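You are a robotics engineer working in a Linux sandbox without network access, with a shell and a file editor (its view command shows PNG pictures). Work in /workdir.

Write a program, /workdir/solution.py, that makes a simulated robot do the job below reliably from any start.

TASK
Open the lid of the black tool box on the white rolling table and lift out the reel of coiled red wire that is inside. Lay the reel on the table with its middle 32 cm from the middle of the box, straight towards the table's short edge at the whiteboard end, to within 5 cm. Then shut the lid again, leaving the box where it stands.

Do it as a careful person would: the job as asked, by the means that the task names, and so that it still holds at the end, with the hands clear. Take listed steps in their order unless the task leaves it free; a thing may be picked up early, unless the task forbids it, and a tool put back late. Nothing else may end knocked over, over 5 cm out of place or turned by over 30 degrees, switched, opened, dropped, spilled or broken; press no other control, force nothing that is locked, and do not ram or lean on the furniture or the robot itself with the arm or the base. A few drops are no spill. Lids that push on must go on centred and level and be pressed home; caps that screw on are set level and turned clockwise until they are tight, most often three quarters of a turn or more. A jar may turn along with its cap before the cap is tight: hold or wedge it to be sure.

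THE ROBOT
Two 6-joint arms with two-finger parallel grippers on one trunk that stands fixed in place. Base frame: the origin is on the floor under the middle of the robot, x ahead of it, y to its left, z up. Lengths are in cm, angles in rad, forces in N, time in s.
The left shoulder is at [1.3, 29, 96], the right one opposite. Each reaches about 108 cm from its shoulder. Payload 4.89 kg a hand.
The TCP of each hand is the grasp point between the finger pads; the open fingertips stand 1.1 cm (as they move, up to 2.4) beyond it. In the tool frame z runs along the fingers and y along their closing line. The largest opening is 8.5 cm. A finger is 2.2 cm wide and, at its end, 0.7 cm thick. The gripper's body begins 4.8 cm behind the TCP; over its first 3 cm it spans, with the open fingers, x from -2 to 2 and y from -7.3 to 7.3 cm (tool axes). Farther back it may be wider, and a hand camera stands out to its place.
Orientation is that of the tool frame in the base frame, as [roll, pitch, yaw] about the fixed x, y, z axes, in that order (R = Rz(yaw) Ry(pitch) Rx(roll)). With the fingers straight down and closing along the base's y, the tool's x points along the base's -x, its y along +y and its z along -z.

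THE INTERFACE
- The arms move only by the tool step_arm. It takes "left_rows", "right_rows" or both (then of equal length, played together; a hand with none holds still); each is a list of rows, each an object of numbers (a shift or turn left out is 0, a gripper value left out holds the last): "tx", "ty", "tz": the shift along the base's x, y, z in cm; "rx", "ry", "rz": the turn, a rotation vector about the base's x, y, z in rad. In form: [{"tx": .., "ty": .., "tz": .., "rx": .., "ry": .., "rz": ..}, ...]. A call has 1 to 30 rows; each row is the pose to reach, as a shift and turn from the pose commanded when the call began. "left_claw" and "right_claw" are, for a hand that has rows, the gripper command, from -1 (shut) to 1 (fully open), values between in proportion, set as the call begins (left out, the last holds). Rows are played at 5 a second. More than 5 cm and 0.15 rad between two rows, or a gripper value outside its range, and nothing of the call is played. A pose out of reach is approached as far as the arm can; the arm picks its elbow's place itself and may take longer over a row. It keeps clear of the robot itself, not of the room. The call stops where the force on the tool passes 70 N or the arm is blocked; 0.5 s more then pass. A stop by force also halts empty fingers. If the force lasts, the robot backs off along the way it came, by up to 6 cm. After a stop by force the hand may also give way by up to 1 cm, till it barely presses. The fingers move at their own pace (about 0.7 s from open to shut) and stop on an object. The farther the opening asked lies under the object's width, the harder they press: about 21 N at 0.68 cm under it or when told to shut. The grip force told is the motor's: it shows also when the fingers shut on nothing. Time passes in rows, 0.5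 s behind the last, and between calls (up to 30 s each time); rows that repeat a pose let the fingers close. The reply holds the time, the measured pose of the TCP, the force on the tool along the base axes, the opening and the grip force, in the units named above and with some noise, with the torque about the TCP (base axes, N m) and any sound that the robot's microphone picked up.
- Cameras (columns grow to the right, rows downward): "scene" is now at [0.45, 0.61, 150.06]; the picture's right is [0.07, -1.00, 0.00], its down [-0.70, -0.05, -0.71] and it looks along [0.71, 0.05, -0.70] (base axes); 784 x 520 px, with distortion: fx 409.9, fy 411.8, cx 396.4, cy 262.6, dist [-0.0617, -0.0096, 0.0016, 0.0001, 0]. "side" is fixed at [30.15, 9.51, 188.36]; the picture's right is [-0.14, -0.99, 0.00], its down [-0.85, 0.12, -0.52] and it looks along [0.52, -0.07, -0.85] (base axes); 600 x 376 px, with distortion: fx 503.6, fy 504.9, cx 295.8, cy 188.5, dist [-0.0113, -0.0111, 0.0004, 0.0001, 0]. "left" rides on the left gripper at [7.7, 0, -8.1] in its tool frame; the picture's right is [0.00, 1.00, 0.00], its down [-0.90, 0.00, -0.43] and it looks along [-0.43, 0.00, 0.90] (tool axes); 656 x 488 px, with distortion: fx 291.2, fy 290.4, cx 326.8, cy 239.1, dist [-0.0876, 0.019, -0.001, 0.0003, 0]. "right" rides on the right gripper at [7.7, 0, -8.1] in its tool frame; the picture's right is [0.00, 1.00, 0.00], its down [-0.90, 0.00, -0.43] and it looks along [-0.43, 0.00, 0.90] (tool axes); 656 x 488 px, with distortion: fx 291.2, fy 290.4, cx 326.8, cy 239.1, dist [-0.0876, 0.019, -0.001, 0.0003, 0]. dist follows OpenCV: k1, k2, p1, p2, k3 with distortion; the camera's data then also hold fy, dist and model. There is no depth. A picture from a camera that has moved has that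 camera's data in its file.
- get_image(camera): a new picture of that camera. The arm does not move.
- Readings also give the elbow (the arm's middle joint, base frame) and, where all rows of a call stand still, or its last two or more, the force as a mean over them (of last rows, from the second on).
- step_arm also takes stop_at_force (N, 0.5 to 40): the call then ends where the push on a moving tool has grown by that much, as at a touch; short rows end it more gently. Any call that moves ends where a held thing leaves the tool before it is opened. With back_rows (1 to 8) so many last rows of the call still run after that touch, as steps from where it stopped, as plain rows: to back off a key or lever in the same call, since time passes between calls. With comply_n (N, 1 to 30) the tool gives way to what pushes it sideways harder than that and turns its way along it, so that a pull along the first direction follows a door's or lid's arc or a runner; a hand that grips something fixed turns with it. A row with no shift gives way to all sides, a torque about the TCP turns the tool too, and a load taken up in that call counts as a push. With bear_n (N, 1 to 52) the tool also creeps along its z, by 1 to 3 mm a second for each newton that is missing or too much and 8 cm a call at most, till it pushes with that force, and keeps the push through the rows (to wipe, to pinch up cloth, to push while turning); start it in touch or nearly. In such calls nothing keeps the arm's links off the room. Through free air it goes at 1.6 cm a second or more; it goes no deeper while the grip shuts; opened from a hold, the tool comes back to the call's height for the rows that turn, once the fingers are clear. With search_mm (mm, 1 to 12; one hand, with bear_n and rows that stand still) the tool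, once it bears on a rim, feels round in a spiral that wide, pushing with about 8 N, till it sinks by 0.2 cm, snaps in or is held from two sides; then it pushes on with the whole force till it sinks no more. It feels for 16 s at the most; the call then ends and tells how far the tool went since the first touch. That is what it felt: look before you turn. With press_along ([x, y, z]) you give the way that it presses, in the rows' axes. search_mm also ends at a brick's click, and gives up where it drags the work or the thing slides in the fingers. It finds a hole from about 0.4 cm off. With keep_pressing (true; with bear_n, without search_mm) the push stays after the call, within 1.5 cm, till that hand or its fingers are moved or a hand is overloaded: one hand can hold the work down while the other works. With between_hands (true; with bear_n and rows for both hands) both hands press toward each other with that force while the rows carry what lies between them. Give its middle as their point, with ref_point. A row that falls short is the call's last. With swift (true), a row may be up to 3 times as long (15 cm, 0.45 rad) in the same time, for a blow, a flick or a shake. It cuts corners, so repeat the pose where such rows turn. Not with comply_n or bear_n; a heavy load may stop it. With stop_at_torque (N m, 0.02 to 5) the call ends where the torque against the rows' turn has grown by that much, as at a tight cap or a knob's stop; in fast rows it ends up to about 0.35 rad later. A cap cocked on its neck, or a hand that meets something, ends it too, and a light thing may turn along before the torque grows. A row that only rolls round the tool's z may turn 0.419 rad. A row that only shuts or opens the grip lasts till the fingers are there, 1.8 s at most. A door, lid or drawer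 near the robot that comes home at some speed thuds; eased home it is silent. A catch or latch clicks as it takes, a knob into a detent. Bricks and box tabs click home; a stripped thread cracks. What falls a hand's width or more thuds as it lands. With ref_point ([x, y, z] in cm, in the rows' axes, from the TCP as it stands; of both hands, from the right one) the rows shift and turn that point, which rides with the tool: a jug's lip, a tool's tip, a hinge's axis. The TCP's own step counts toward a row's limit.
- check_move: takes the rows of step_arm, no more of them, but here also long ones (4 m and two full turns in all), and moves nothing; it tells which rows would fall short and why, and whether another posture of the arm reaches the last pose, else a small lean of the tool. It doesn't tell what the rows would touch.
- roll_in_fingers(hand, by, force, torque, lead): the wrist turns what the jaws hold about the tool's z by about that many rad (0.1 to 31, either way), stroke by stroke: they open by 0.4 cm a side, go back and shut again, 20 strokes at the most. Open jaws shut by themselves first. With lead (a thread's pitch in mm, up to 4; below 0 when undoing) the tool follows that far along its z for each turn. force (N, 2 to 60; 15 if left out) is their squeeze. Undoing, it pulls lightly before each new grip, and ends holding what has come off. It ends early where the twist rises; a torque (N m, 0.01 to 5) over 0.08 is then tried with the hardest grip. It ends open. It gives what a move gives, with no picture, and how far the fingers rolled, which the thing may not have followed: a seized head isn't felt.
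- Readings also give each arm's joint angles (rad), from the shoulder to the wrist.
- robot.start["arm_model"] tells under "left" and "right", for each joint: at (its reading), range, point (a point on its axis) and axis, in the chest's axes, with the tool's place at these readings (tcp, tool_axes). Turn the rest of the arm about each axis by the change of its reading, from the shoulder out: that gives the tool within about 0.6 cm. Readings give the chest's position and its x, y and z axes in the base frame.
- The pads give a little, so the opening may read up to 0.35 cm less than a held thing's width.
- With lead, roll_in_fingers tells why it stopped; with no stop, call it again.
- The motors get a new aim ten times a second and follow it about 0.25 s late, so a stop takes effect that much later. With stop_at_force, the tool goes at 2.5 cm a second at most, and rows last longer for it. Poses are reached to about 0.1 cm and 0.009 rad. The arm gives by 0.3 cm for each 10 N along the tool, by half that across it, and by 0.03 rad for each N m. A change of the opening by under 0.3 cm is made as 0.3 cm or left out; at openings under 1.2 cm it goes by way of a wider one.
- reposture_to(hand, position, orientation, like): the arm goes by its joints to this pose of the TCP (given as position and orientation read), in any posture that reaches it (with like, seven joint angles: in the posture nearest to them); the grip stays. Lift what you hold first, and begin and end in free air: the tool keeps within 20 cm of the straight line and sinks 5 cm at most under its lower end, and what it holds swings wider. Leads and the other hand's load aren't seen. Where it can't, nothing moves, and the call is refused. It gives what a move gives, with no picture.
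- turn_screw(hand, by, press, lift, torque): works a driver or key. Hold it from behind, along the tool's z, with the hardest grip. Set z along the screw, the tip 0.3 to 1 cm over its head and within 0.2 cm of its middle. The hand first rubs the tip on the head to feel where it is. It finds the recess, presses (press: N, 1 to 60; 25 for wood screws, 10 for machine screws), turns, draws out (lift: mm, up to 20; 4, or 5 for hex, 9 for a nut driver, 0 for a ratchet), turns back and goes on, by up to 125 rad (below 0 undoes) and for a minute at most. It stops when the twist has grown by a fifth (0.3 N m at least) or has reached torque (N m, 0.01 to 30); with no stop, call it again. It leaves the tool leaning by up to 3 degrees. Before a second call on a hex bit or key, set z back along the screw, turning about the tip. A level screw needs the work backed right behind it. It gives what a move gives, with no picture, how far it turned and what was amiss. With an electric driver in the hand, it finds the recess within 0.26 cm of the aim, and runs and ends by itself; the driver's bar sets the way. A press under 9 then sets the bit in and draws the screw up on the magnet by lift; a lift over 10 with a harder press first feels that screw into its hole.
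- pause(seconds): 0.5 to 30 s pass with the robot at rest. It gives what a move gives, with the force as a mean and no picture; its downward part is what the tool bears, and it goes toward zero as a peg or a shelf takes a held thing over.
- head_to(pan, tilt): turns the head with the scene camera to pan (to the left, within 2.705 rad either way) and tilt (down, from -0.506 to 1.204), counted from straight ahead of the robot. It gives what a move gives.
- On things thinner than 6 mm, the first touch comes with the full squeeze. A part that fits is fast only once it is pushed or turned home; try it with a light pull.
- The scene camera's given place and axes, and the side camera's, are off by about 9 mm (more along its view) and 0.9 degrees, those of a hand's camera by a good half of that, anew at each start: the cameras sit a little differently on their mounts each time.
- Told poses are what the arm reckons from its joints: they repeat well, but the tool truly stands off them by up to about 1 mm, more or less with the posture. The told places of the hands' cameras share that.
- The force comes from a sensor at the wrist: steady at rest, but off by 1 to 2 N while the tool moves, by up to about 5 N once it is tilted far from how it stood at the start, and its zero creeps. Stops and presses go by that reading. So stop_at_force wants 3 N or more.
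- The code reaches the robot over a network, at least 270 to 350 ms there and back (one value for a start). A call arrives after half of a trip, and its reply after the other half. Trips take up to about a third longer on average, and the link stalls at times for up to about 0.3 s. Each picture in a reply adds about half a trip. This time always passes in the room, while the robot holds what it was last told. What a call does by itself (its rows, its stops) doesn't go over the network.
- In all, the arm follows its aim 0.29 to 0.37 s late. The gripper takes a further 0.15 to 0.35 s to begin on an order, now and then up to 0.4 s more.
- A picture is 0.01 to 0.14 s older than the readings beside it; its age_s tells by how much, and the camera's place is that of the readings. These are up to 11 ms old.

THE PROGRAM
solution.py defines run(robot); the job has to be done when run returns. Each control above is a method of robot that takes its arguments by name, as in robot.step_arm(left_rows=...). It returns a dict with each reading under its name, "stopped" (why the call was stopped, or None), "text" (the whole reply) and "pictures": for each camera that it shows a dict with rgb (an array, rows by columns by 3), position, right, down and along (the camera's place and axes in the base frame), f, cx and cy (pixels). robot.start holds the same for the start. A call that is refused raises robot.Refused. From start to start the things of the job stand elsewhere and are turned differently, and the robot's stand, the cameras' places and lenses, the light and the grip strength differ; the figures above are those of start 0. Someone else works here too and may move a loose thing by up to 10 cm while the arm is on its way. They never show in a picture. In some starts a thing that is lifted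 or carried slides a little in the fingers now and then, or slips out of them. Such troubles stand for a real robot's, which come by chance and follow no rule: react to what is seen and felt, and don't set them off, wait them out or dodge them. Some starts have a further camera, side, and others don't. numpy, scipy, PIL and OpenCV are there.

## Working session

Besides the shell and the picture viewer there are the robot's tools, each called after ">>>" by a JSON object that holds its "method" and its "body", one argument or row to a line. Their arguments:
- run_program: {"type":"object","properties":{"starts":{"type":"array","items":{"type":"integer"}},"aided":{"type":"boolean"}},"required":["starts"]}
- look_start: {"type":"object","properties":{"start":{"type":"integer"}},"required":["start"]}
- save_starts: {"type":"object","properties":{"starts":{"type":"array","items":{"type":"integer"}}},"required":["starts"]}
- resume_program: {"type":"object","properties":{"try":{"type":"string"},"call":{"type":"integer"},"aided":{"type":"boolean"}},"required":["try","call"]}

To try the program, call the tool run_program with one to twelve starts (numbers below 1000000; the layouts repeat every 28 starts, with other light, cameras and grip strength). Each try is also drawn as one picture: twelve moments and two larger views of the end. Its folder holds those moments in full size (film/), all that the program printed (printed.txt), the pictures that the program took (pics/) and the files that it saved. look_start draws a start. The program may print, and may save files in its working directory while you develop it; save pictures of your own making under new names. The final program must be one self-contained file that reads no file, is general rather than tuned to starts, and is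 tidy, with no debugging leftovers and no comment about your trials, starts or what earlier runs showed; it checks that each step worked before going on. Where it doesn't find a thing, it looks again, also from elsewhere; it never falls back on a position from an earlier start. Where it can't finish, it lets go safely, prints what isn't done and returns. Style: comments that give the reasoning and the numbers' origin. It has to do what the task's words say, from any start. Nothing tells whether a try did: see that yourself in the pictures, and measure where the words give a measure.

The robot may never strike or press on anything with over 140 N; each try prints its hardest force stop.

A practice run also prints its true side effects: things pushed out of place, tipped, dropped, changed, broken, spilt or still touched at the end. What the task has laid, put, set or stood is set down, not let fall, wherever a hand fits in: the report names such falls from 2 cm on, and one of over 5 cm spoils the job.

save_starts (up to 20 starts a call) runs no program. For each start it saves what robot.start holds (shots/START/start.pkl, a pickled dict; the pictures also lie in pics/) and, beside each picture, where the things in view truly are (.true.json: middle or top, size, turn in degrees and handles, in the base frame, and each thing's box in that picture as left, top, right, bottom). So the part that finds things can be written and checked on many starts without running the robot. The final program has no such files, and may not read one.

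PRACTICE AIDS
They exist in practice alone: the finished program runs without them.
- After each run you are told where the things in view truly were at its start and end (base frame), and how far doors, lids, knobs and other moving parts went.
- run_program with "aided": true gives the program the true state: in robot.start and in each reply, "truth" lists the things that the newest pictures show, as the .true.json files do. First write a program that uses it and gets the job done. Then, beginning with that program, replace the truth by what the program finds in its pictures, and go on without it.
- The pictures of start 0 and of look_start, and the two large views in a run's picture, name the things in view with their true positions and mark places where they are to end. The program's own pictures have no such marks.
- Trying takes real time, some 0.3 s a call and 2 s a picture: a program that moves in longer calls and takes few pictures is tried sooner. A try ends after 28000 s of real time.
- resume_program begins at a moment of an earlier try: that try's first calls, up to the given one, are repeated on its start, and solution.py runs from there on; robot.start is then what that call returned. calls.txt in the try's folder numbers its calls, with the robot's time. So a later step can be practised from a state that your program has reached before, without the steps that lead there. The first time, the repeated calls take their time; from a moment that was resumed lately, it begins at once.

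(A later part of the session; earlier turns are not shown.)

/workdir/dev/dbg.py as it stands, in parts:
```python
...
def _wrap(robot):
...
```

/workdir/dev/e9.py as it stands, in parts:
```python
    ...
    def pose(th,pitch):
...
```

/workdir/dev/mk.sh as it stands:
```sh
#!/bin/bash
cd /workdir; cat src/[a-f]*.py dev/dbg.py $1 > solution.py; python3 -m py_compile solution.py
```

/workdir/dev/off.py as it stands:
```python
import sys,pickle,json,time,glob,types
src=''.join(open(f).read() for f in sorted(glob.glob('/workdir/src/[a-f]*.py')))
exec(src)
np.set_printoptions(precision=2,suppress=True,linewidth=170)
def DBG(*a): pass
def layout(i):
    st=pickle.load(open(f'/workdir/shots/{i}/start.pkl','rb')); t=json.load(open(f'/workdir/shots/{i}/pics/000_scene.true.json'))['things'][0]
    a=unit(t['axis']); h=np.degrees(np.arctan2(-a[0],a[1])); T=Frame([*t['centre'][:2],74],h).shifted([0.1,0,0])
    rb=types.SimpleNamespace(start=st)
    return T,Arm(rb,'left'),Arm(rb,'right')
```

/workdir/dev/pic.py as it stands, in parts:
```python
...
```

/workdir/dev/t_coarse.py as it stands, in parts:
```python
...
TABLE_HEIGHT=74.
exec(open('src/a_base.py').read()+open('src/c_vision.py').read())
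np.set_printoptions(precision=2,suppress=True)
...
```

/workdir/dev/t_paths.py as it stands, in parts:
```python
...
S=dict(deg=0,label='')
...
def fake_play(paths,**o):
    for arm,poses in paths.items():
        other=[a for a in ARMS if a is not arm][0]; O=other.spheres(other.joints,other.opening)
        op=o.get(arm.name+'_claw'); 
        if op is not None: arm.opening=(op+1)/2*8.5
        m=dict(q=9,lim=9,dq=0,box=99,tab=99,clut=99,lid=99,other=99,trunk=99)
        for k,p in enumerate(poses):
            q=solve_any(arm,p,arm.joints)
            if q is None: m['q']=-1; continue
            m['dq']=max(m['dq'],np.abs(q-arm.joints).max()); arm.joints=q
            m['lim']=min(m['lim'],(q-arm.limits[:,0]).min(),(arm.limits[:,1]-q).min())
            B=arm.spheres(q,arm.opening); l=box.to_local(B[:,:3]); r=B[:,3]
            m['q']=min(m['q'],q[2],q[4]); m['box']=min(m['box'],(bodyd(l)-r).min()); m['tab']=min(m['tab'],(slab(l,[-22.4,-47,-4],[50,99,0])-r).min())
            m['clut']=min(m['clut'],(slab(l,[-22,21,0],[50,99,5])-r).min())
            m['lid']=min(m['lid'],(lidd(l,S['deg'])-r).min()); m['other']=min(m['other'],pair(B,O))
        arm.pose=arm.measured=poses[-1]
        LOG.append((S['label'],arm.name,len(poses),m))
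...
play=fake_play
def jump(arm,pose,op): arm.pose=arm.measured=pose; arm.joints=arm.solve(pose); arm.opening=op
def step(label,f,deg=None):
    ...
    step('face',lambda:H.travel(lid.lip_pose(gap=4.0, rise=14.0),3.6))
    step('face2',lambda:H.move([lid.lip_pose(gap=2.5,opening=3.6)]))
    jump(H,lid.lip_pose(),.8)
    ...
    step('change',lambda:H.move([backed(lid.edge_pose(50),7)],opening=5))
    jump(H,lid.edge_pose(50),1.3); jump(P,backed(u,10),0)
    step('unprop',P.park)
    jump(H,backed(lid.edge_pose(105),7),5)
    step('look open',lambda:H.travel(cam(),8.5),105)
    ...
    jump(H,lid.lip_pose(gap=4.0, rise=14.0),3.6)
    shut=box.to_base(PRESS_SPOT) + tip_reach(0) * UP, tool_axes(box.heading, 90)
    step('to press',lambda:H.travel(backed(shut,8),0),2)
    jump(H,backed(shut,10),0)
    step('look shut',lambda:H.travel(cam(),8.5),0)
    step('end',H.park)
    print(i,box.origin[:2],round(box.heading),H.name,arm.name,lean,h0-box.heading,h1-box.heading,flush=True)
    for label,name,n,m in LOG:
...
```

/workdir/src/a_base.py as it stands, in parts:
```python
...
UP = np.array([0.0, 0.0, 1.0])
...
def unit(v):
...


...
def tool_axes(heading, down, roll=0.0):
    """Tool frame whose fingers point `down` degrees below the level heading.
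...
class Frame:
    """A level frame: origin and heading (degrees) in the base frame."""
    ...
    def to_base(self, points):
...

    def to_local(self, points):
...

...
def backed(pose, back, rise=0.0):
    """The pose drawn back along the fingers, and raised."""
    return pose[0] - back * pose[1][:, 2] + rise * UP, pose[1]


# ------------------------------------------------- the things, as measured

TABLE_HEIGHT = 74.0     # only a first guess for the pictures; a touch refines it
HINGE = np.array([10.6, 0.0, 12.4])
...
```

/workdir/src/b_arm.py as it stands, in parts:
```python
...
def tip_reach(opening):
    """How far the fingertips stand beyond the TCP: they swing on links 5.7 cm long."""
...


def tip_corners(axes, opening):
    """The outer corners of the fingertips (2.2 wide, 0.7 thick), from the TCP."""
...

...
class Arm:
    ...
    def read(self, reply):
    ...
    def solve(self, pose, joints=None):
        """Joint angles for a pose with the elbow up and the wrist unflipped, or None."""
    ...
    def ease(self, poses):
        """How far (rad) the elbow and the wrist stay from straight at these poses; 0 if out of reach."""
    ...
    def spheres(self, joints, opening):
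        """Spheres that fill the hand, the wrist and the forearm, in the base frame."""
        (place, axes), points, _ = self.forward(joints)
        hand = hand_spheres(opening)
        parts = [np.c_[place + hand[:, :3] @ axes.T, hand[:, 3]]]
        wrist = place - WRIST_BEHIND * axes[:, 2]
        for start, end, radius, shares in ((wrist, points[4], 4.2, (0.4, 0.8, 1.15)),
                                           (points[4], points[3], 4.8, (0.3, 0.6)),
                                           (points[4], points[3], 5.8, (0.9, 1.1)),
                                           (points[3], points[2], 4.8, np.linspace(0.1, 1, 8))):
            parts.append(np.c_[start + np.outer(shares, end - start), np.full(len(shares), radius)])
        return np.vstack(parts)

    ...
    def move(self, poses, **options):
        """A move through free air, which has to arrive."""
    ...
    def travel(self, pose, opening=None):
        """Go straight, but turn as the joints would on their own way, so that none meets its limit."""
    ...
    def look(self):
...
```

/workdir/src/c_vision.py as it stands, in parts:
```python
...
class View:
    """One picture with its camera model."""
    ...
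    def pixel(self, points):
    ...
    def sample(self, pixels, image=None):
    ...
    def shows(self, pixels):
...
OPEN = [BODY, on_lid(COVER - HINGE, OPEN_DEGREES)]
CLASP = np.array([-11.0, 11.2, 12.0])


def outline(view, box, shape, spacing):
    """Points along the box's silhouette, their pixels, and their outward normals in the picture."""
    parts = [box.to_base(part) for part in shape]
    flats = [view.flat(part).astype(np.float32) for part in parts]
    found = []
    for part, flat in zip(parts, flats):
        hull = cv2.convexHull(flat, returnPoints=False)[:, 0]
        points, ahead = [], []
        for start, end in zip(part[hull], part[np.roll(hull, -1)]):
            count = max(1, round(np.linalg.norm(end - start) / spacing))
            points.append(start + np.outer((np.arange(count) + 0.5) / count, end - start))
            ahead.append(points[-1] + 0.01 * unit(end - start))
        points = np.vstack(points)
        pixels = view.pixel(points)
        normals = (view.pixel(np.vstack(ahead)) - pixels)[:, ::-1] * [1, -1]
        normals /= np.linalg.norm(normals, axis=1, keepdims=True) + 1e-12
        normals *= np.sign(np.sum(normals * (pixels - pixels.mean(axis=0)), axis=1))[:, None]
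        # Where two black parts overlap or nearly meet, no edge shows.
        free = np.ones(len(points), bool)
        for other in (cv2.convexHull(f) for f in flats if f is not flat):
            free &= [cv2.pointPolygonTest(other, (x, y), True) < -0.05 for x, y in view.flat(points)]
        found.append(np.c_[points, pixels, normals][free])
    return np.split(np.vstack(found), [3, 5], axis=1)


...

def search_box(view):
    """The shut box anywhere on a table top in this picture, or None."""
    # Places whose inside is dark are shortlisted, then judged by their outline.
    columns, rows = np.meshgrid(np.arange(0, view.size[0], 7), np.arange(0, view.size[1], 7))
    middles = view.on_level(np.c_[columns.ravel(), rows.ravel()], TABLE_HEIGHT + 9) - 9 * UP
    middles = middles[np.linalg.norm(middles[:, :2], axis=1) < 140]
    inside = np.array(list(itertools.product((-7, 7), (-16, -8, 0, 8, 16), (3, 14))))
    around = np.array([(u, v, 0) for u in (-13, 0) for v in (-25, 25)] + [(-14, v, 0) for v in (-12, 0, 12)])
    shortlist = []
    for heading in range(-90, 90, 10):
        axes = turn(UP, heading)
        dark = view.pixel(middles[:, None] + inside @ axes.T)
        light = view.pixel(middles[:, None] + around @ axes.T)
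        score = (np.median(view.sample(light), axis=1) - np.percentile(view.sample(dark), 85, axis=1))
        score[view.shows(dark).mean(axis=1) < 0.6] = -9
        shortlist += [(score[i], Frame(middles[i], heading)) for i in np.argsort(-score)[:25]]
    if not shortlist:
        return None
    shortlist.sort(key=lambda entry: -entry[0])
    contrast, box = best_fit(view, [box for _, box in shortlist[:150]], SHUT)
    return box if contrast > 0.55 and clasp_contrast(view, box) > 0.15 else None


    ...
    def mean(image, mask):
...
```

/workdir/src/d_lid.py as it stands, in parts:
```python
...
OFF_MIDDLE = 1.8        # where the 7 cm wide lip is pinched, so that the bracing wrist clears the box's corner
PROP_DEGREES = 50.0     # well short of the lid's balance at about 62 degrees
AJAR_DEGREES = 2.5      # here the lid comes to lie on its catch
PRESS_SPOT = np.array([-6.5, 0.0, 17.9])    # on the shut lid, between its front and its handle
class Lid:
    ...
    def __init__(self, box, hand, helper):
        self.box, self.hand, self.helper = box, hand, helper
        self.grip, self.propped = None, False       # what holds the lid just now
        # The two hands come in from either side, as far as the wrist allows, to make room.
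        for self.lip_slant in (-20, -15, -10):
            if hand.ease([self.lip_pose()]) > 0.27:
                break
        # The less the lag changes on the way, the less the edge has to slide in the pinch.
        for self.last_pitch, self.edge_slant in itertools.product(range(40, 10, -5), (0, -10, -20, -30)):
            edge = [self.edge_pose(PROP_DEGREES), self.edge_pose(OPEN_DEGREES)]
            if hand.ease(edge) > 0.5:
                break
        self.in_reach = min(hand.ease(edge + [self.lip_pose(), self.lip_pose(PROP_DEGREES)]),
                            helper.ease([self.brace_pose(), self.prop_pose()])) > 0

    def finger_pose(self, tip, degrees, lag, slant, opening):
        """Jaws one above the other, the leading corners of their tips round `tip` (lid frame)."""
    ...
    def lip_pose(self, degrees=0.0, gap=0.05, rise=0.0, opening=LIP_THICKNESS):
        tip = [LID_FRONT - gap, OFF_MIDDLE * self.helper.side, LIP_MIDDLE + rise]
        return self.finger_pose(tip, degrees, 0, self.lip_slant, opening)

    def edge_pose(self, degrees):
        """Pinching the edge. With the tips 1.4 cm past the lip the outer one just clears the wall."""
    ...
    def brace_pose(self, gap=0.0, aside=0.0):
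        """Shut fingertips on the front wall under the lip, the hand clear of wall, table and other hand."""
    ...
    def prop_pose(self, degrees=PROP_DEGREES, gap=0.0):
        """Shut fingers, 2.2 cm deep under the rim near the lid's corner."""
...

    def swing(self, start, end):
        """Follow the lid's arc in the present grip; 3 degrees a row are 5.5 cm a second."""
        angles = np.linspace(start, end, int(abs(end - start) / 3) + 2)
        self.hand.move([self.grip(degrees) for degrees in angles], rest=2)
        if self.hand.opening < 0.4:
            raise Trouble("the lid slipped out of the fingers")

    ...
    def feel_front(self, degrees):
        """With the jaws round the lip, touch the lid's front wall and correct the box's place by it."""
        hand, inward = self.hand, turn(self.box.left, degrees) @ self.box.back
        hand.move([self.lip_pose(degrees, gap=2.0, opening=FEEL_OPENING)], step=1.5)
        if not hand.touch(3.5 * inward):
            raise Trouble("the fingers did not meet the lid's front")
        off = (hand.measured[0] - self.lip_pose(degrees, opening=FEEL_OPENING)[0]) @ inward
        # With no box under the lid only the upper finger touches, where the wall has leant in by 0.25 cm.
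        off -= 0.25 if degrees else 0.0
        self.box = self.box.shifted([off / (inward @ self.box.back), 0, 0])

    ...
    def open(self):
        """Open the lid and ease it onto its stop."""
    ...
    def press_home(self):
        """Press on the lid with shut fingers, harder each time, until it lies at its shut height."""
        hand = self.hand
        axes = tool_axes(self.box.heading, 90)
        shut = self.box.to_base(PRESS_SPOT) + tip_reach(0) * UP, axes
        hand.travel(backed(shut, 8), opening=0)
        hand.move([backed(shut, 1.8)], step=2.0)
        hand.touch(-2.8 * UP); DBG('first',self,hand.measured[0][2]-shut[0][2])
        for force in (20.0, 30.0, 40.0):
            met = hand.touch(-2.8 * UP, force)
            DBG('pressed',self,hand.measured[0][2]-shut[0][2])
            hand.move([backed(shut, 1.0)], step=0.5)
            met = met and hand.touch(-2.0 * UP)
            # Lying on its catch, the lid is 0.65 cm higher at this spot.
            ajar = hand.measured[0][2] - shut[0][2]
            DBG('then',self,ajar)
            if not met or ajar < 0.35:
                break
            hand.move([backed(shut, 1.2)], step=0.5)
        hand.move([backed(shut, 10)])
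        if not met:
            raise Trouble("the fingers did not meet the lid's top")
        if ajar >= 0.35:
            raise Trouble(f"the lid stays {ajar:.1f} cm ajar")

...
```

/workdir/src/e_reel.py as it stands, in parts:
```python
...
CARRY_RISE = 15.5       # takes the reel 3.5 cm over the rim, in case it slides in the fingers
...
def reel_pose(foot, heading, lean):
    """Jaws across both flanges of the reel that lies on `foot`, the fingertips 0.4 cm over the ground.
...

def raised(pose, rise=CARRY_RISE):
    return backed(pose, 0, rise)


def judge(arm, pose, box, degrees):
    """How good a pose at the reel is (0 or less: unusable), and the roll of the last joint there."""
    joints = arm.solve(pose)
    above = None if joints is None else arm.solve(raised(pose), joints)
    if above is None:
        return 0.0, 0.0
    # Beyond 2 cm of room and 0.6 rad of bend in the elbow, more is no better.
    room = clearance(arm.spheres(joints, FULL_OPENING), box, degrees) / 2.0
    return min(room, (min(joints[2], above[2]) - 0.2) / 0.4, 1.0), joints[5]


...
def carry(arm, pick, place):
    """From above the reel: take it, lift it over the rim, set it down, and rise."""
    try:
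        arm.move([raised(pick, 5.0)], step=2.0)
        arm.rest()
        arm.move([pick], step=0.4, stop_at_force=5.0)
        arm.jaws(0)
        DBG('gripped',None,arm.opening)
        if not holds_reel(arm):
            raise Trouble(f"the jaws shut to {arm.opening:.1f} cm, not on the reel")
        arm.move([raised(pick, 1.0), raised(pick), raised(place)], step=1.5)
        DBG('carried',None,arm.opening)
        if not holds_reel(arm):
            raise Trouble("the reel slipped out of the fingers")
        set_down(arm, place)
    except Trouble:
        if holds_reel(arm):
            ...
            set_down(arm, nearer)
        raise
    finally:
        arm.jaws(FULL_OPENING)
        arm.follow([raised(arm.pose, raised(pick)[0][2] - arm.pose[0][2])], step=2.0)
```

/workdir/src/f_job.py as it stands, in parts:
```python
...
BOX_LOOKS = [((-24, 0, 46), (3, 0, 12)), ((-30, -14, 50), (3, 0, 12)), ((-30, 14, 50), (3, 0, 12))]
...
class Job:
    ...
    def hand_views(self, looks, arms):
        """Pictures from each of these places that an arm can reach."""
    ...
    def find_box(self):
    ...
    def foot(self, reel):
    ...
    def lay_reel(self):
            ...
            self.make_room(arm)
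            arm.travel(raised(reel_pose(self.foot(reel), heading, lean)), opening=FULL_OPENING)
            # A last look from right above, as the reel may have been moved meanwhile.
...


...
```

View /workdir/dev/v.png

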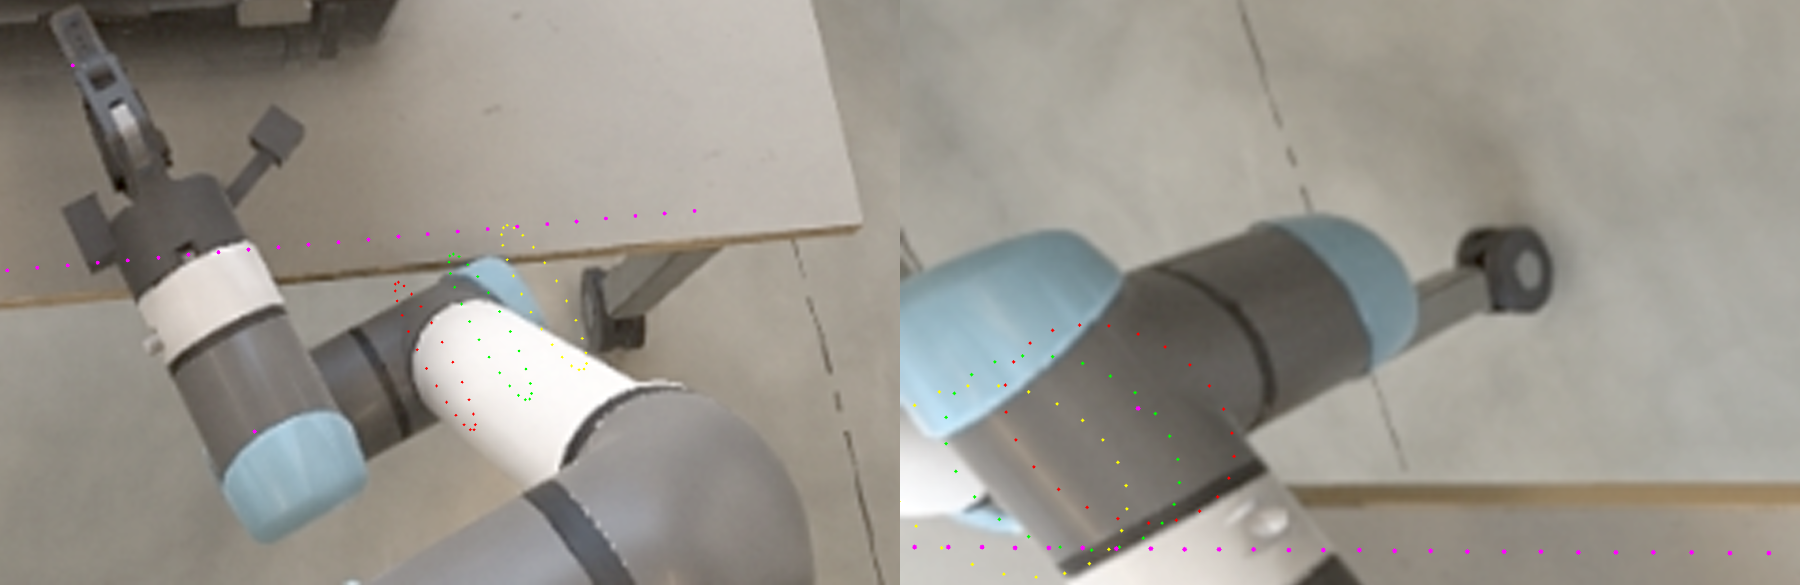

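```bash
cd /workdir && python3 - <<'E'
def sub(p,pairs):
    s=open(p).read()
    for old,new in pairs:
        assert s.count(old)==1,(p,old,s.count(old))
        s=s.replace(old,new)
    open(p,'w').write(s)
sub('src/b_arm.py',[("5.8, (0.9, 1.1))","5.8, (0.9, 1.1, 1.3))")])
sub('src/d_lid.py',[("return self.finger_pose(tip, degrees, 0, self.lip_slant, opening)","return self.finger_pose(tip, degrees, LIP_LAG, self.lip_slant, opening)"),
("PROP_DEGREES = 50.0 ","LIP_LAG = -7.0          # level fingers would hang the wrist down to the table's edge\nPROP_DEGREES = 50.0 "),
("""        # With no box under the lid only the upper finger touches, where the wall has leant in by 0.25 cm.
        off -= 0.25 if degrees else 0.0
""",""),
("""        axes = tool_axes(self.box.heading, 90)
        shut = self.box.to_base(PRESS_SPOT) + tip_reach(0) * UP, axes
""","""        shut = self.press_pose()
"""),
("""    def swing(self, start, end):""","""    def press_pose(self):
        \"\"\"Shut fingertips on the shut lid; leaning back gives the arm 8 cm more reach.\"\"\"
        axes = tool_axes(self.box.heading, 70)
        corners = tip_corners(axes, 0)
        return self.box.to_base(PRESS_SPOT) - corners[np.argmin(corners[:, 2])], axes

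    def swing(self, start, end):"""),
("hand.travel(backed(shut, 8), opening=0)","hand.travel(raised(shut, 8), opening=0)"),
("hand.move([backed(shut, 1.8)], step=2.0)","hand.move([raised(shut, 1.8)], step=2.0)"),
("hand.move([backed(shut, 1.0)], step=0.5)","hand.move([raised(shut, 1.0)], step=0.5)"),
("hand.move([backed(shut, 1.2)], step=0.5)","hand.move([raised(shut, 1.2)], step=0.5)"),
("hand.move([backed(shut, 10)])","hand.move([raised(shut, 8)])"),
("""        self.in_reach = min(hand.ease(edge + [self.lip_pose(), self.lip_pose(PROP_DEGREES)]),
                            helper.ease([self.brace_pose(), self.prop_pose()])) > 0""",
"""        others = [self.lip_pose(), self.lip_pose(PROP_DEGREES), raised(self.press_pose(), 8)]
        self.in_reach = min(hand.ease(edge + others), helper.ease([self.brace_pose(), self.prop_pose()])) > 0"""),
])
sub('src/a_base.py',[("""    return pose[0] - back * pose[1][:, 2] + rise * UP, pose[1]
""","""    return pose[0] - back * pose[1][:, 2] + rise * UP, pose[1]


def raised(pose, rise):
    return backed(pose, 0, rise)
""")])
s=open('src/e_reel.py').read()
s=s.replace('''def raised(pose, rise=CARRY_RISE):
    return backed(pose, 0, rise)


''','')
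s=s.replace("raised(pose), joints","raised(pose, CARRY_RISE), joints").replace("raised(pick), raised(place)]","raised(pick, CARRY_RISE), raised(place, CARRY_RISE)]").replace("raised(pick)[0][2] - arm.pose[0][2]","pick[0][2] + CARRY_RISE - arm.pose[0][2]")
open('src/e_reel.py','w').write(s)
sub('src/f_job.py',[("raised(reel_pose(self.foot(reel), heading, lean))","raised(reel_pose(self.foot(reel), heading, lean), CARRY_RISE)")])
s=open('dev/t_paths.py').read()
s=s.replace("[-22.4,-47,-4],[50,99,0]","[-24.5,-50,-10],[52,102,0]").replace("def jump","_r=raised\nraised=lambda p,r=15.5:_r(p,r)\ndef jump")
s=s.replace("step('face2',lambda:H.move([lid.lip_pose(gap=2.5,opening=3.6)]))","step('face2',lambda:H.move([lid.lip_pose(gap=2.5,opening=3.6),lid.lip_pose(gap=0,rise=-1.5,opening=3.6)]))\n    step('swing',lambda:H.move([lid.lip_pose(d) for d in range(0,51,5)]),105); S['deg']=0")
s=s.replace("shut=box.to_base(PRESS_SPOT) + tip_reach(0) * UP, tool_axes(box.heading, 90)","shut=lid.press_pose()").replace("backed(shut,8)","raised(shut,8)").replace("backed(shut,10)","raised(shut,8)")
s=s.replace("    jump(H,lid.edge_pose(50),1.3); jump(P,backed(u,10),0)\n","    jump(H,lid.edge_pose(50),1.3); jump(P,backed(u,10),0)\n    step('edge',lambda:H.move([lid.edge_pose(d) for d in range(50,106,5)]),0); S['deg']=50; jump(H,lid.edge_pose(50),1.3)\n")
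s=s.replace("        if bad:","        for k in dict(pick=['box','tab'],carry=['box'],place=['tab'],prop2=['lid'],face2=['box','lid'],swing=['box','lid'],brace2=['lid']).get(label,[]): m[k]=99\n        bad=m['q']<.25 or m['lim']<.05 or m['dq']>.5 or min(m[k] for k in ('box','tab','clut','lid','other'))<3\n        if bad:")
s=s.replace("H.name,arm.name","H.name,lid.lip_slant,arm.name")
open('dev/t_paths.py','w').write(s)
E
python3 dev/t_paths.py 0 3 8 1 2 10 11 12 15 18 19 21 23 24 27
```

```text
0 [86.57  9.53] -45 left -20 left 0 60.0 60.0
     face left 20 q 0.22 lim 0.98 dq 0.12
     face2 left 5 q 0.23 lim 0.84 dq 0.09
     brace2 right 8 q 1.19 lim 0.75 dq 0.16 box 1.34 tab 1.71 other 2.12
     edge left 12 q 0.53 lim 0.50 dq 0.20 lid 2.97
3 [80.77  8.33] -45 left -20 left 0 60.0 60.0
     face left 20 q 0.22 lim 0.82 dq 0.11
     face2 left 5 q 0.22 lim 0.80 dq 0.09
     brace2 right 8 q 1.38 lim 0.83 dq 0.15 box 1.34 tab 1.71 other 2.12
     edge left 12 q 0.83 lim 0.41 dq 0.17 lid 2.97
8 [85.27 10.93] -45 left -15 left 0 60.0 60.0
     brace2 right 8 q 1.18 lim 0.75 dq 0.16 box 1.34 tab 1.71 other 1.70
     edge left 12 q 0.67 lim 0.48 dq 0.18 lid 2.97
1 [85.  32.2] 0 left -20 left -8 120.0 120.0
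     brace2 right 8 q 1.03 lim 0.68 dq 0.14 box 1.34 tab 1.71 other 2.12
     edge left 12 q 0.99 lim 0.36 dq 0.17 lid 2.97
2 [88.6 13. ] 0 left -20 right -24 240.0 240.0
     brace2 right 8 q 0.90 lim 0.85 dq 0.11 box 1.34 tab 1.71 other 2.12
     edge left 12 q 0.55 lim 0.51 dq 0.20 lid 2.96
10 [ 85.  -10.4] 0 right -20 right 0 60.0 60.0
     brace2 left 8 q 0.86 lim 0.77 dq 0.11 box 1.34 tab 1.71 clut -0.69 other 2.12
     edge right 12 q 0.65 lim 0.53 dq 0.19 lid 2.98
11 [85.   2.1] 0 left -20 right 0 60.0 60.0
     face2 left 5 q 1.61 lim 0.50 dq 0.08 tab 1.50 clut 2.34
     swing left 11 q 1.29 lim 0.54 dq 0.18 tab 2.68 clut 2.62
     brace2 right 8 q 0.74 lim 0.68 dq 0.10 box 1.34 tab 1.71 other 2.12
     change left 10 q 1.41 lim 0.40 dq 0.21 clut 2.74
12 [85. -6.] 0 right -20 right 0 60.0 60.0
     face2 right 5 q 1.54 lim 0.44 dq 0.08 tab 2.39
     brace2 left 8 q 0.80 lim 0.72 dq 0.10 box 1.34 tab 1.71 clut 0.45 other 2.12
     edge right 12 q 0.63 lim 0.54 dq 0.19 lid 2.90
15 [90.  33.6] 0 left -20 left 16 300.0 330.0
     brace2 right 8 q 0.77 lim 0.57 dq 0.17 box 1.34 tab 1.71 other 2.13
     edge left 12 q 0.70 lim 0.46 dq 0.19 lid 2.97
18 [81.7 18. ] 0 left -20 right -16 240.0 240.0
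     brace2 right 8 q 0.99 lim 0.79 dq 0.11 box 1.34 tab 1.71 other 2.13
     edge left 12 q 0.99 lim 0.39 dq 0.16 lid 2.98
19 [85.  15.8] 0 left -20 right -16 240.0 240.0
     brace2 right 8 q 0.94 lim 0.84 dq 0.11 box 1.34 tab 1.71 other 2.12
     edge left 12 q 0.78 lim 0.47 dq 0.18 lid 2.98
21 [85. -1.] 0 right -20 right 0 60.0 60.0
     face2 right 5 q 1.63 lim 0.51 dq 0.08 tab 1.27
     swing right 11 q 1.27 lim 0.56 dq 0.18 tab 2.47
     brace2 left 8 q 0.73 lim 0.67 dq 0.10 box 1.34 tab 1.71 clut 2.00 other 2.12
     edge right 12 q 0.56 lim 0.52 dq 0.19 lid 2.95
23 [81.6 18. ] 0 left -20 right -16 240.0 240.0
     brace2 right 8 q 0.99 lim 0.79 dq 0.11 box 1.34 tab 1.71 other 2.13
     edge left 12 q 1.00 lim 0.39 dq 0.16 lid 2.98
24 [85.   3.2] 0 left -20 right -8 270.0 270.0
     face2 left 5 q 1.59 lim 0.48 dq 0.08 tab 1.74 clut 2.64
     swing left 11 q 1.31 lim 0.52 dq 0.18 tab 2.89 clut 2.92
     brace2 right 8 q 0.76 lim 0.69 dq 0.10 box 1.34 tab 1.71 other 2.12
     change left 10 q 1.42 lim 0.41 dq 0.21 clut 2.48
     edge left 12 q 0.54 lim 0.51 dq 0.20 box 2.38 lid 2.25
27 [85.  -0.7] 0 right -20 right 0 60.0 60.0
     face2 right 5 q 1.64 lim 0.52 dq 0.08 tab 1.21
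     swing right 11 q 1.27 lim 0.56 dq 0.18 tab 2.42
     brace2 left 8 q 0.72 lim 0.67 dq 0.11 box 1.34 tab 1.71 clut 2.10 other 2.12
     edge right 12 q 0.55 lim 0.51 dq 0.19 lid 2.89
```

```bash
cd /workdir && python3 - <<'E'
def sub(p,pairs):
    s=open(p).read()
    for old,new in pairs:
        assert s.count(old)==1,(p,old,s.count(old))
        s=s.replace(old,new)
    open(p,'w').write(s)
sub('src/d_lid.py',[("LIP_LAG = -7.0","LIP_LAG = -8.0"),("if hand.ease([self.lip_pose()]) > 0.27:","if hand.ease([self.lip_pose(), self.lip_pose(gap=4.0)]) > 0.27:")])
s=open('src/c_vision.py').read()
a=s.index('def outline(view'); b=s.index('def search_box')
s=s[:a]+'''def grain(shape):
    """The length in which a shape's outline is searched: 1 cm for the box, 0.25 cm for the pads."""
    return np.ptp(np.vstack(shape), axis=0).max() / 40


def outline(view, frame, shape, spacing):
    """Points along a shape's silhouette, their pixels, and their outward normals in the picture."""
    parts = [frame.to_base(part) for part in shape]
    flats = [view.flat(part).astype(np.float32) for part in parts]
    found = []
    for part, flat in zip(parts, flats):
        hull = cv2.convexHull(flat, returnPoints=False)[:, 0]
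        points, ahead = [], []
        for start, end in zip(part[hull], part[np.roll(hull, -1)]):
            count = max(1, round(np.linalg.norm(end - start) / spacing))
            points.append(start + np.outer((np.arange(count) + 0.5) / count, end - start))
            ahead.append(points[-1] + 0.01 * unit(end - start))
        points = np.vstack(points)
        pixels = view.pixel(points)
        normals = (view.pixel(np.vstack(ahead)) - pixels)[:, ::-1] * [1, -1]
        normals /= np.linalg.norm(normals, axis=1, keepdims=True) + 1e-12
        normals *= np.sign(np.sum(normals * (pixels - pixels.mean(axis=0)), axis=1))[:, None]
        # Where two black parts overlap or nearly meet, no edge shows.
        free = np.ones(len(points), bool)
        for other in (cv2.convexHull(f) for f in flats if f is not flat):
            free &= [cv2.pointPolygonTest(other, (x, y), True) < -0.05 for x, y in view.flat(points)]
        found.append(np.c_[points, pixels, normals][free])
    return np.split(np.vstack(found), [3, 5], axis=1)


def outline_contrast(view, frame, shape, reach):
    """Share of the outline that is dark `reach` grains inside and light as far outside (0 to 1)."""
    points, pixels, normals = outline(view, frame, shape, 2 * grain(shape))
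    normals = normals * max(3.0, reach * grain(shape) * view.scale(points.mean(axis=0)))
    seen = view.shows(pixels + normals) & view.shows(pixels - normals)
    if seen.mean() < 0.4:
        return 0.0
    step = view.sample(pixels + normals) - view.sample(pixels - normals)
    return float(np.clip(step[seen] / 0.4, -1, 1).sum() / max(seen.sum(), 0.7 * len(seen)))


def clasp_contrast(view, box):
    """How much lighter the two metal clasps are than the wall between them."""
    shades = [view.sample(view.pixel(box.to_base([CLASP * [1, v, 1]])))[0] for v in (-1, 1, -0.5, 0.5)]
    return min(shades[:2]) - max(shades[2:])


def edge_offsets(view, pixels, normals, reach):
    """For each pixel: how far along its normal the steepest rise of brightness lies, and how steep it is."""
    steps = np.arange(-reach - 1, reach + 1.01, 0.5)
    shade = view.sample(pixels[:, None] + steps[:, None] * normals[:, None])
    rise = shade[:, 4:] - shade[:, :-4]
    best = np.argmax(rise * (1 - 0.3 * np.abs(steps[2:-2]) / reach), axis=1)
    return steps[2:-2][best], rise[np.arange(len(best)), best]


def fit_outline(view, frame, shape):
    """Shift and turn a dark shape till its outline fits the picture, starting within 3 grains of it."""
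    for slack in (3.0, 2.1, 1.5, 0.9, 0.9):
        points, pixels, normals = outline(view, frame, shape, grain(shape))
        scale = grain(shape) * view.scale(points.mean(axis=0))
        reach = max(3, round(slack * scale))
        offsets, rise = edge_offsets(view, pixels, normals, reach)
        keep = (rise > 0.06) & view.shows(pixels + reach * normals) & view.shows(pixels - reach * normals)
        if keep.sum() < 25:
            break
        local, normals = frame.to_local(points[keep]), normals[keep]
        edges = pixels[keep] + offsets[keep, None] * normals

        def moved(change):
            return Frame(frame.origin + change[:3], frame.heading + change[3])

        def misses(change):
            return np.sum((view.pixel(moved(change).to_base(local)) - edges) * normals, axis=1) / scale

        frame = moved(least_squares(misses, np.zeros(4), loss="cauchy", f_scale=slack / 3).x)
    return frame


def best_fit(view, guesses, shape):
    """Fit the likeliest of many guesses; return the best fit's outline contrast, and the fit."""
    guesses = sorted(guesses, key=lambda frame: -outline_contrast(view, frame, shape, 2.0))
    fits = [fit_outline(view, frame, shape) for frame in guesses[:3]]
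    return max(((outline_contrast(view, frame, shape, 0.7), frame) for frame in fits), key=lambda fit: fit[0])


def find_pads(view):
    """Where the open finger pads seem to be, in a view placed in the tool frame; None if they do not show."""
    guesses = [Frame(shift, 0) for shift in itertools.product(np.arange(-1.5, 1.6, 0.5), repeat=3)]
    contrast, pads = best_fit(view, guesses, PADS)
    DBG('pads',None,contrast,pads.origin,pads.heading)
    return pads if contrast > 0.5 else None


'''+s[b:]
s=s.replace('''CLASP = np.array([-11.0, 11.2, 12.0])
''','''CLASP = np.array([-11.0, 11.2, 12.0])
# The ends of the fully open finger pads, in the tool frame.
PADS = [np.array(list(itertools.product((-1.1, 1.1), (4.26 * side, 4.96 * side), (-0.7, 1.1)))) for side in (-1, 1)]
''')
open('src/c_vision.py','w').write(s)
E
cat >> dev/pic.py <<'E'
def tool_view(v):
    M=np.array([[0,1,0],[-.9,0,-.43],[-.43,0,.9]]); M=Rotation.from_matrix(M).as_matrix()
    t=copy.copy(v); t.axes=M; t.place=np.array([7.7,0,-8.1]); t.hidden=v.hidden*0
    return t
import copy
E
cat > dev/t3.py <<'E'
exec(open('/workdir/dev/pic.py').read())
ims=[]
for i in range(12):
    box,L,R=layout(i); st=L.robot.start
    for arm in (L,R):
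        v=View(st['pictures'][arm.name]); p,ax=arm.measured
        v.place=(v.place-p)@ax; v.axes=v.axes@ax
        if i==0: print(v.place,v.axes,arm.opening)
        t0=time.time(); c,f=best_fit(v,[Frame(s,0) for s in itertools.product(np.arange(-1.5, 1.6, 0.5), repeat=3)],PADS)
        print(i,arm.name,round(c,2),f.origin,round(f.heading,2),round(time.time()-t0,1))
        im=np.clip(255*(v.rgb/255)**0.5,0,255).astype(np.uint8).copy()
        for q in outline(v,f,PADS,.25)[1]: cv2.circle(im,tuple(int(round(x)) for x in q),1,(255,0,0),-1)
        ims.append(im[220:420,110:550])
Image.fromarray(np.vstack([np.hstack(ims[k:k+4]) for k in range(0,24,4)])).save('dev/v.png')
E
python3 dev/t3.py
```

```text
[ 7.67 -0.02 -8.1 ] [[ 0.    1.   -0.  ]
 [-0.9   0.   -0.43]
 [-0.43  0.    0.9 ]] 8.53
0 left 0.65 [ 0.7  -0.46 -0.79] -0.24 0.5
[ 7.73  0.06 -8.17] [[ 0.    1.   -0.  ]
 [-0.9  -0.   -0.43]
 [-0.43  0.    0.9 ]] 8.53
0 right 0.55 [ 0.69  0.35 -1.52] 3.85 0.6
1 left 0.47 [ 0.03 -0.51  0.06] -0.62 0.4
1 right 0.74 [-1.35 -0.95  0.88] 3.63 0.4
2 left 0.5 [-0.06 -0.14  0.94] -0.83 0.5
2 right 0.6 [-0.97 -0.51  1.55] -1.62 0.5
3 left 0.41 [ 0.26  0.56 -1.15] 1.7 0.6
3 right 0.43 [-0.08  0.47 -1.02] 9.95 0.6
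4 left 0.42 [ 0.13  0.06 -0.45] 0.98 0.4
4 right 0.61 [ 0.38  0.84 -1.77] 7.6 0.5
5 left 0.57 [ 0.49  0.54 -0.52] 0.06 0.5
5 right 0.46 [ 0.44 -0.17 -1.44] 0.98 0.5
6 left 0.54 [ 0.85 -0.32 -1.18] 2.14 0.5
6 right 0.45 [-0.71 -0.65  1.03] -0.84 0.4
7 left 0.54 [ 0.49  0.52 -0.51] -1.28 0.5
7 right 0.56 [-2.7  -1.78  3.14] -2.26 0.5
8 left 0.57 [-0.35  0.01  0.54] 0.87 0.6
8 right 0.38 [-0.48 -0.61 -0.87] -1.07 0.6
9 left 0.5 [-0.   -0.12 -0.56] 0.24 0.6
9 right 0.62 [-1.73 -0.62  1.47] 3.9 0.5
10 left 0.5 [-0.68  1.01  1.5 ] 8.55 0.5
10 right 0.37 [ 1.62  0.61 -1.97] -0.41 0.6
11 left 0.5 [ 0.06 -0.3  -1.16] -3.88 0.6
11 right 0.43 [ 0.1   0.44 -0.61] 2.48 0.6
```

View /workdir/dev/v.png

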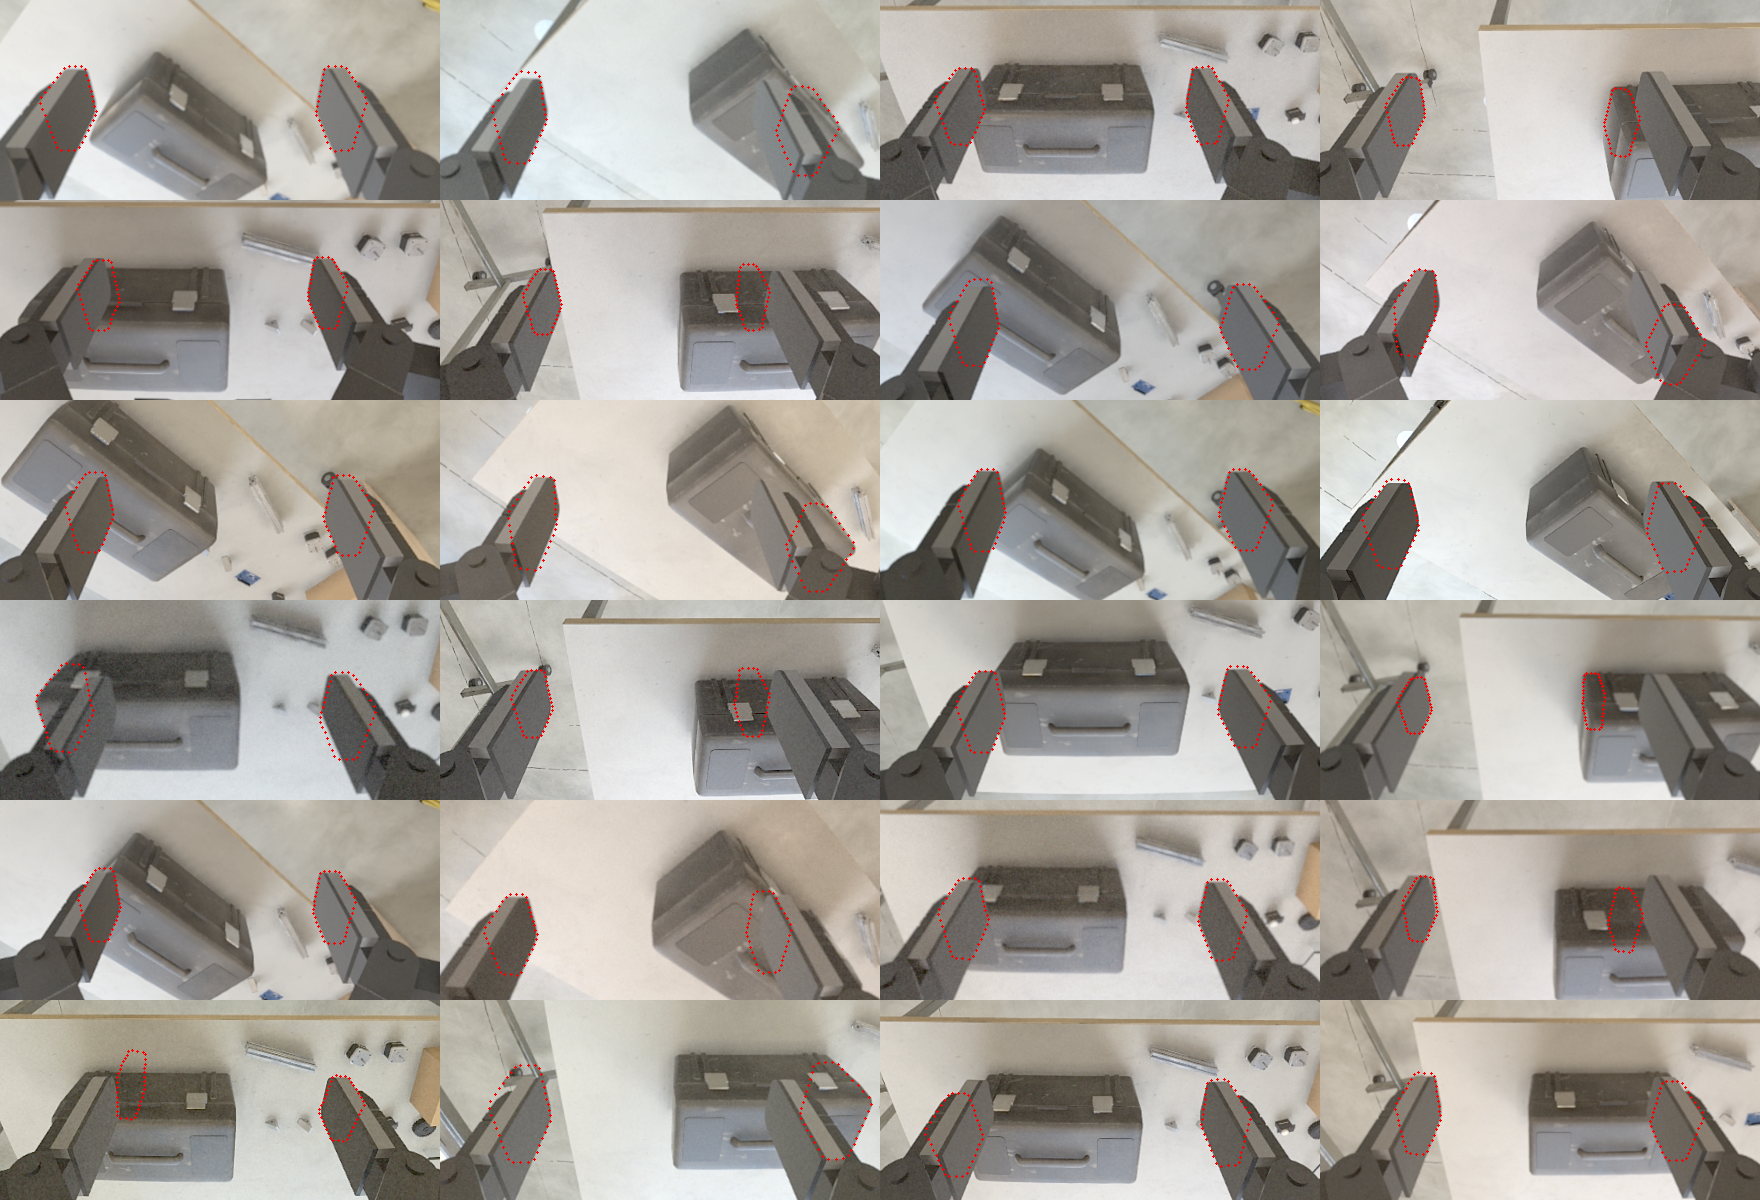

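```bash
cd /workdir && cat > dev/r5.py <<'E'

def run(robot):
    _wrap(robot)
    job=Job(robot)
    for arm in job.arms:
        arm.travel((np.array([42.0, 38.0 * arm.side, 122.0]), tool_axes(0, 120)))
        arm.look()
    job.find_box()
    for arm in job.arms:
        for v in job.hand_views(BOX_LOOKS[:1],[arm]): pass
E
dev/mk.sh dev/r5.py; python3 - <<'E'
exec(open('/workdir/dev/off.py').read())
A=[];P=[]
for i in range(28):
    box,L,R=layout(i); st=L.robot.start
    for arm in (L,R):
        v=View(st['pictures'][arm.name]); p,ax=arm.measured
        P.append((v.place-p)@ax); A.append(v.axes@ax)
np.set_printoptions(precision=4)
print(np.mean(P,0),np.std(P,0),np.mean(A,0),np.degrees(np.arcsin(np.mean(A,0)[2,0])))
print(L.solve((np.array([42.0, 38.0, 122.0]), tool_axes(0, 120))))
E
```

```text
[ 7.6952 -0.0019 -8.142 ] [0.0485 0.0402 0.0461] [[-0.      1.     -0.0003]
 [-0.9026 -0.0002 -0.4305]
 [-0.4305  0.0003  0.9026]] -25.50023210307433
[-0.1987 -0.0093  1.3384  0.814   1.6697 -0.1727]
```

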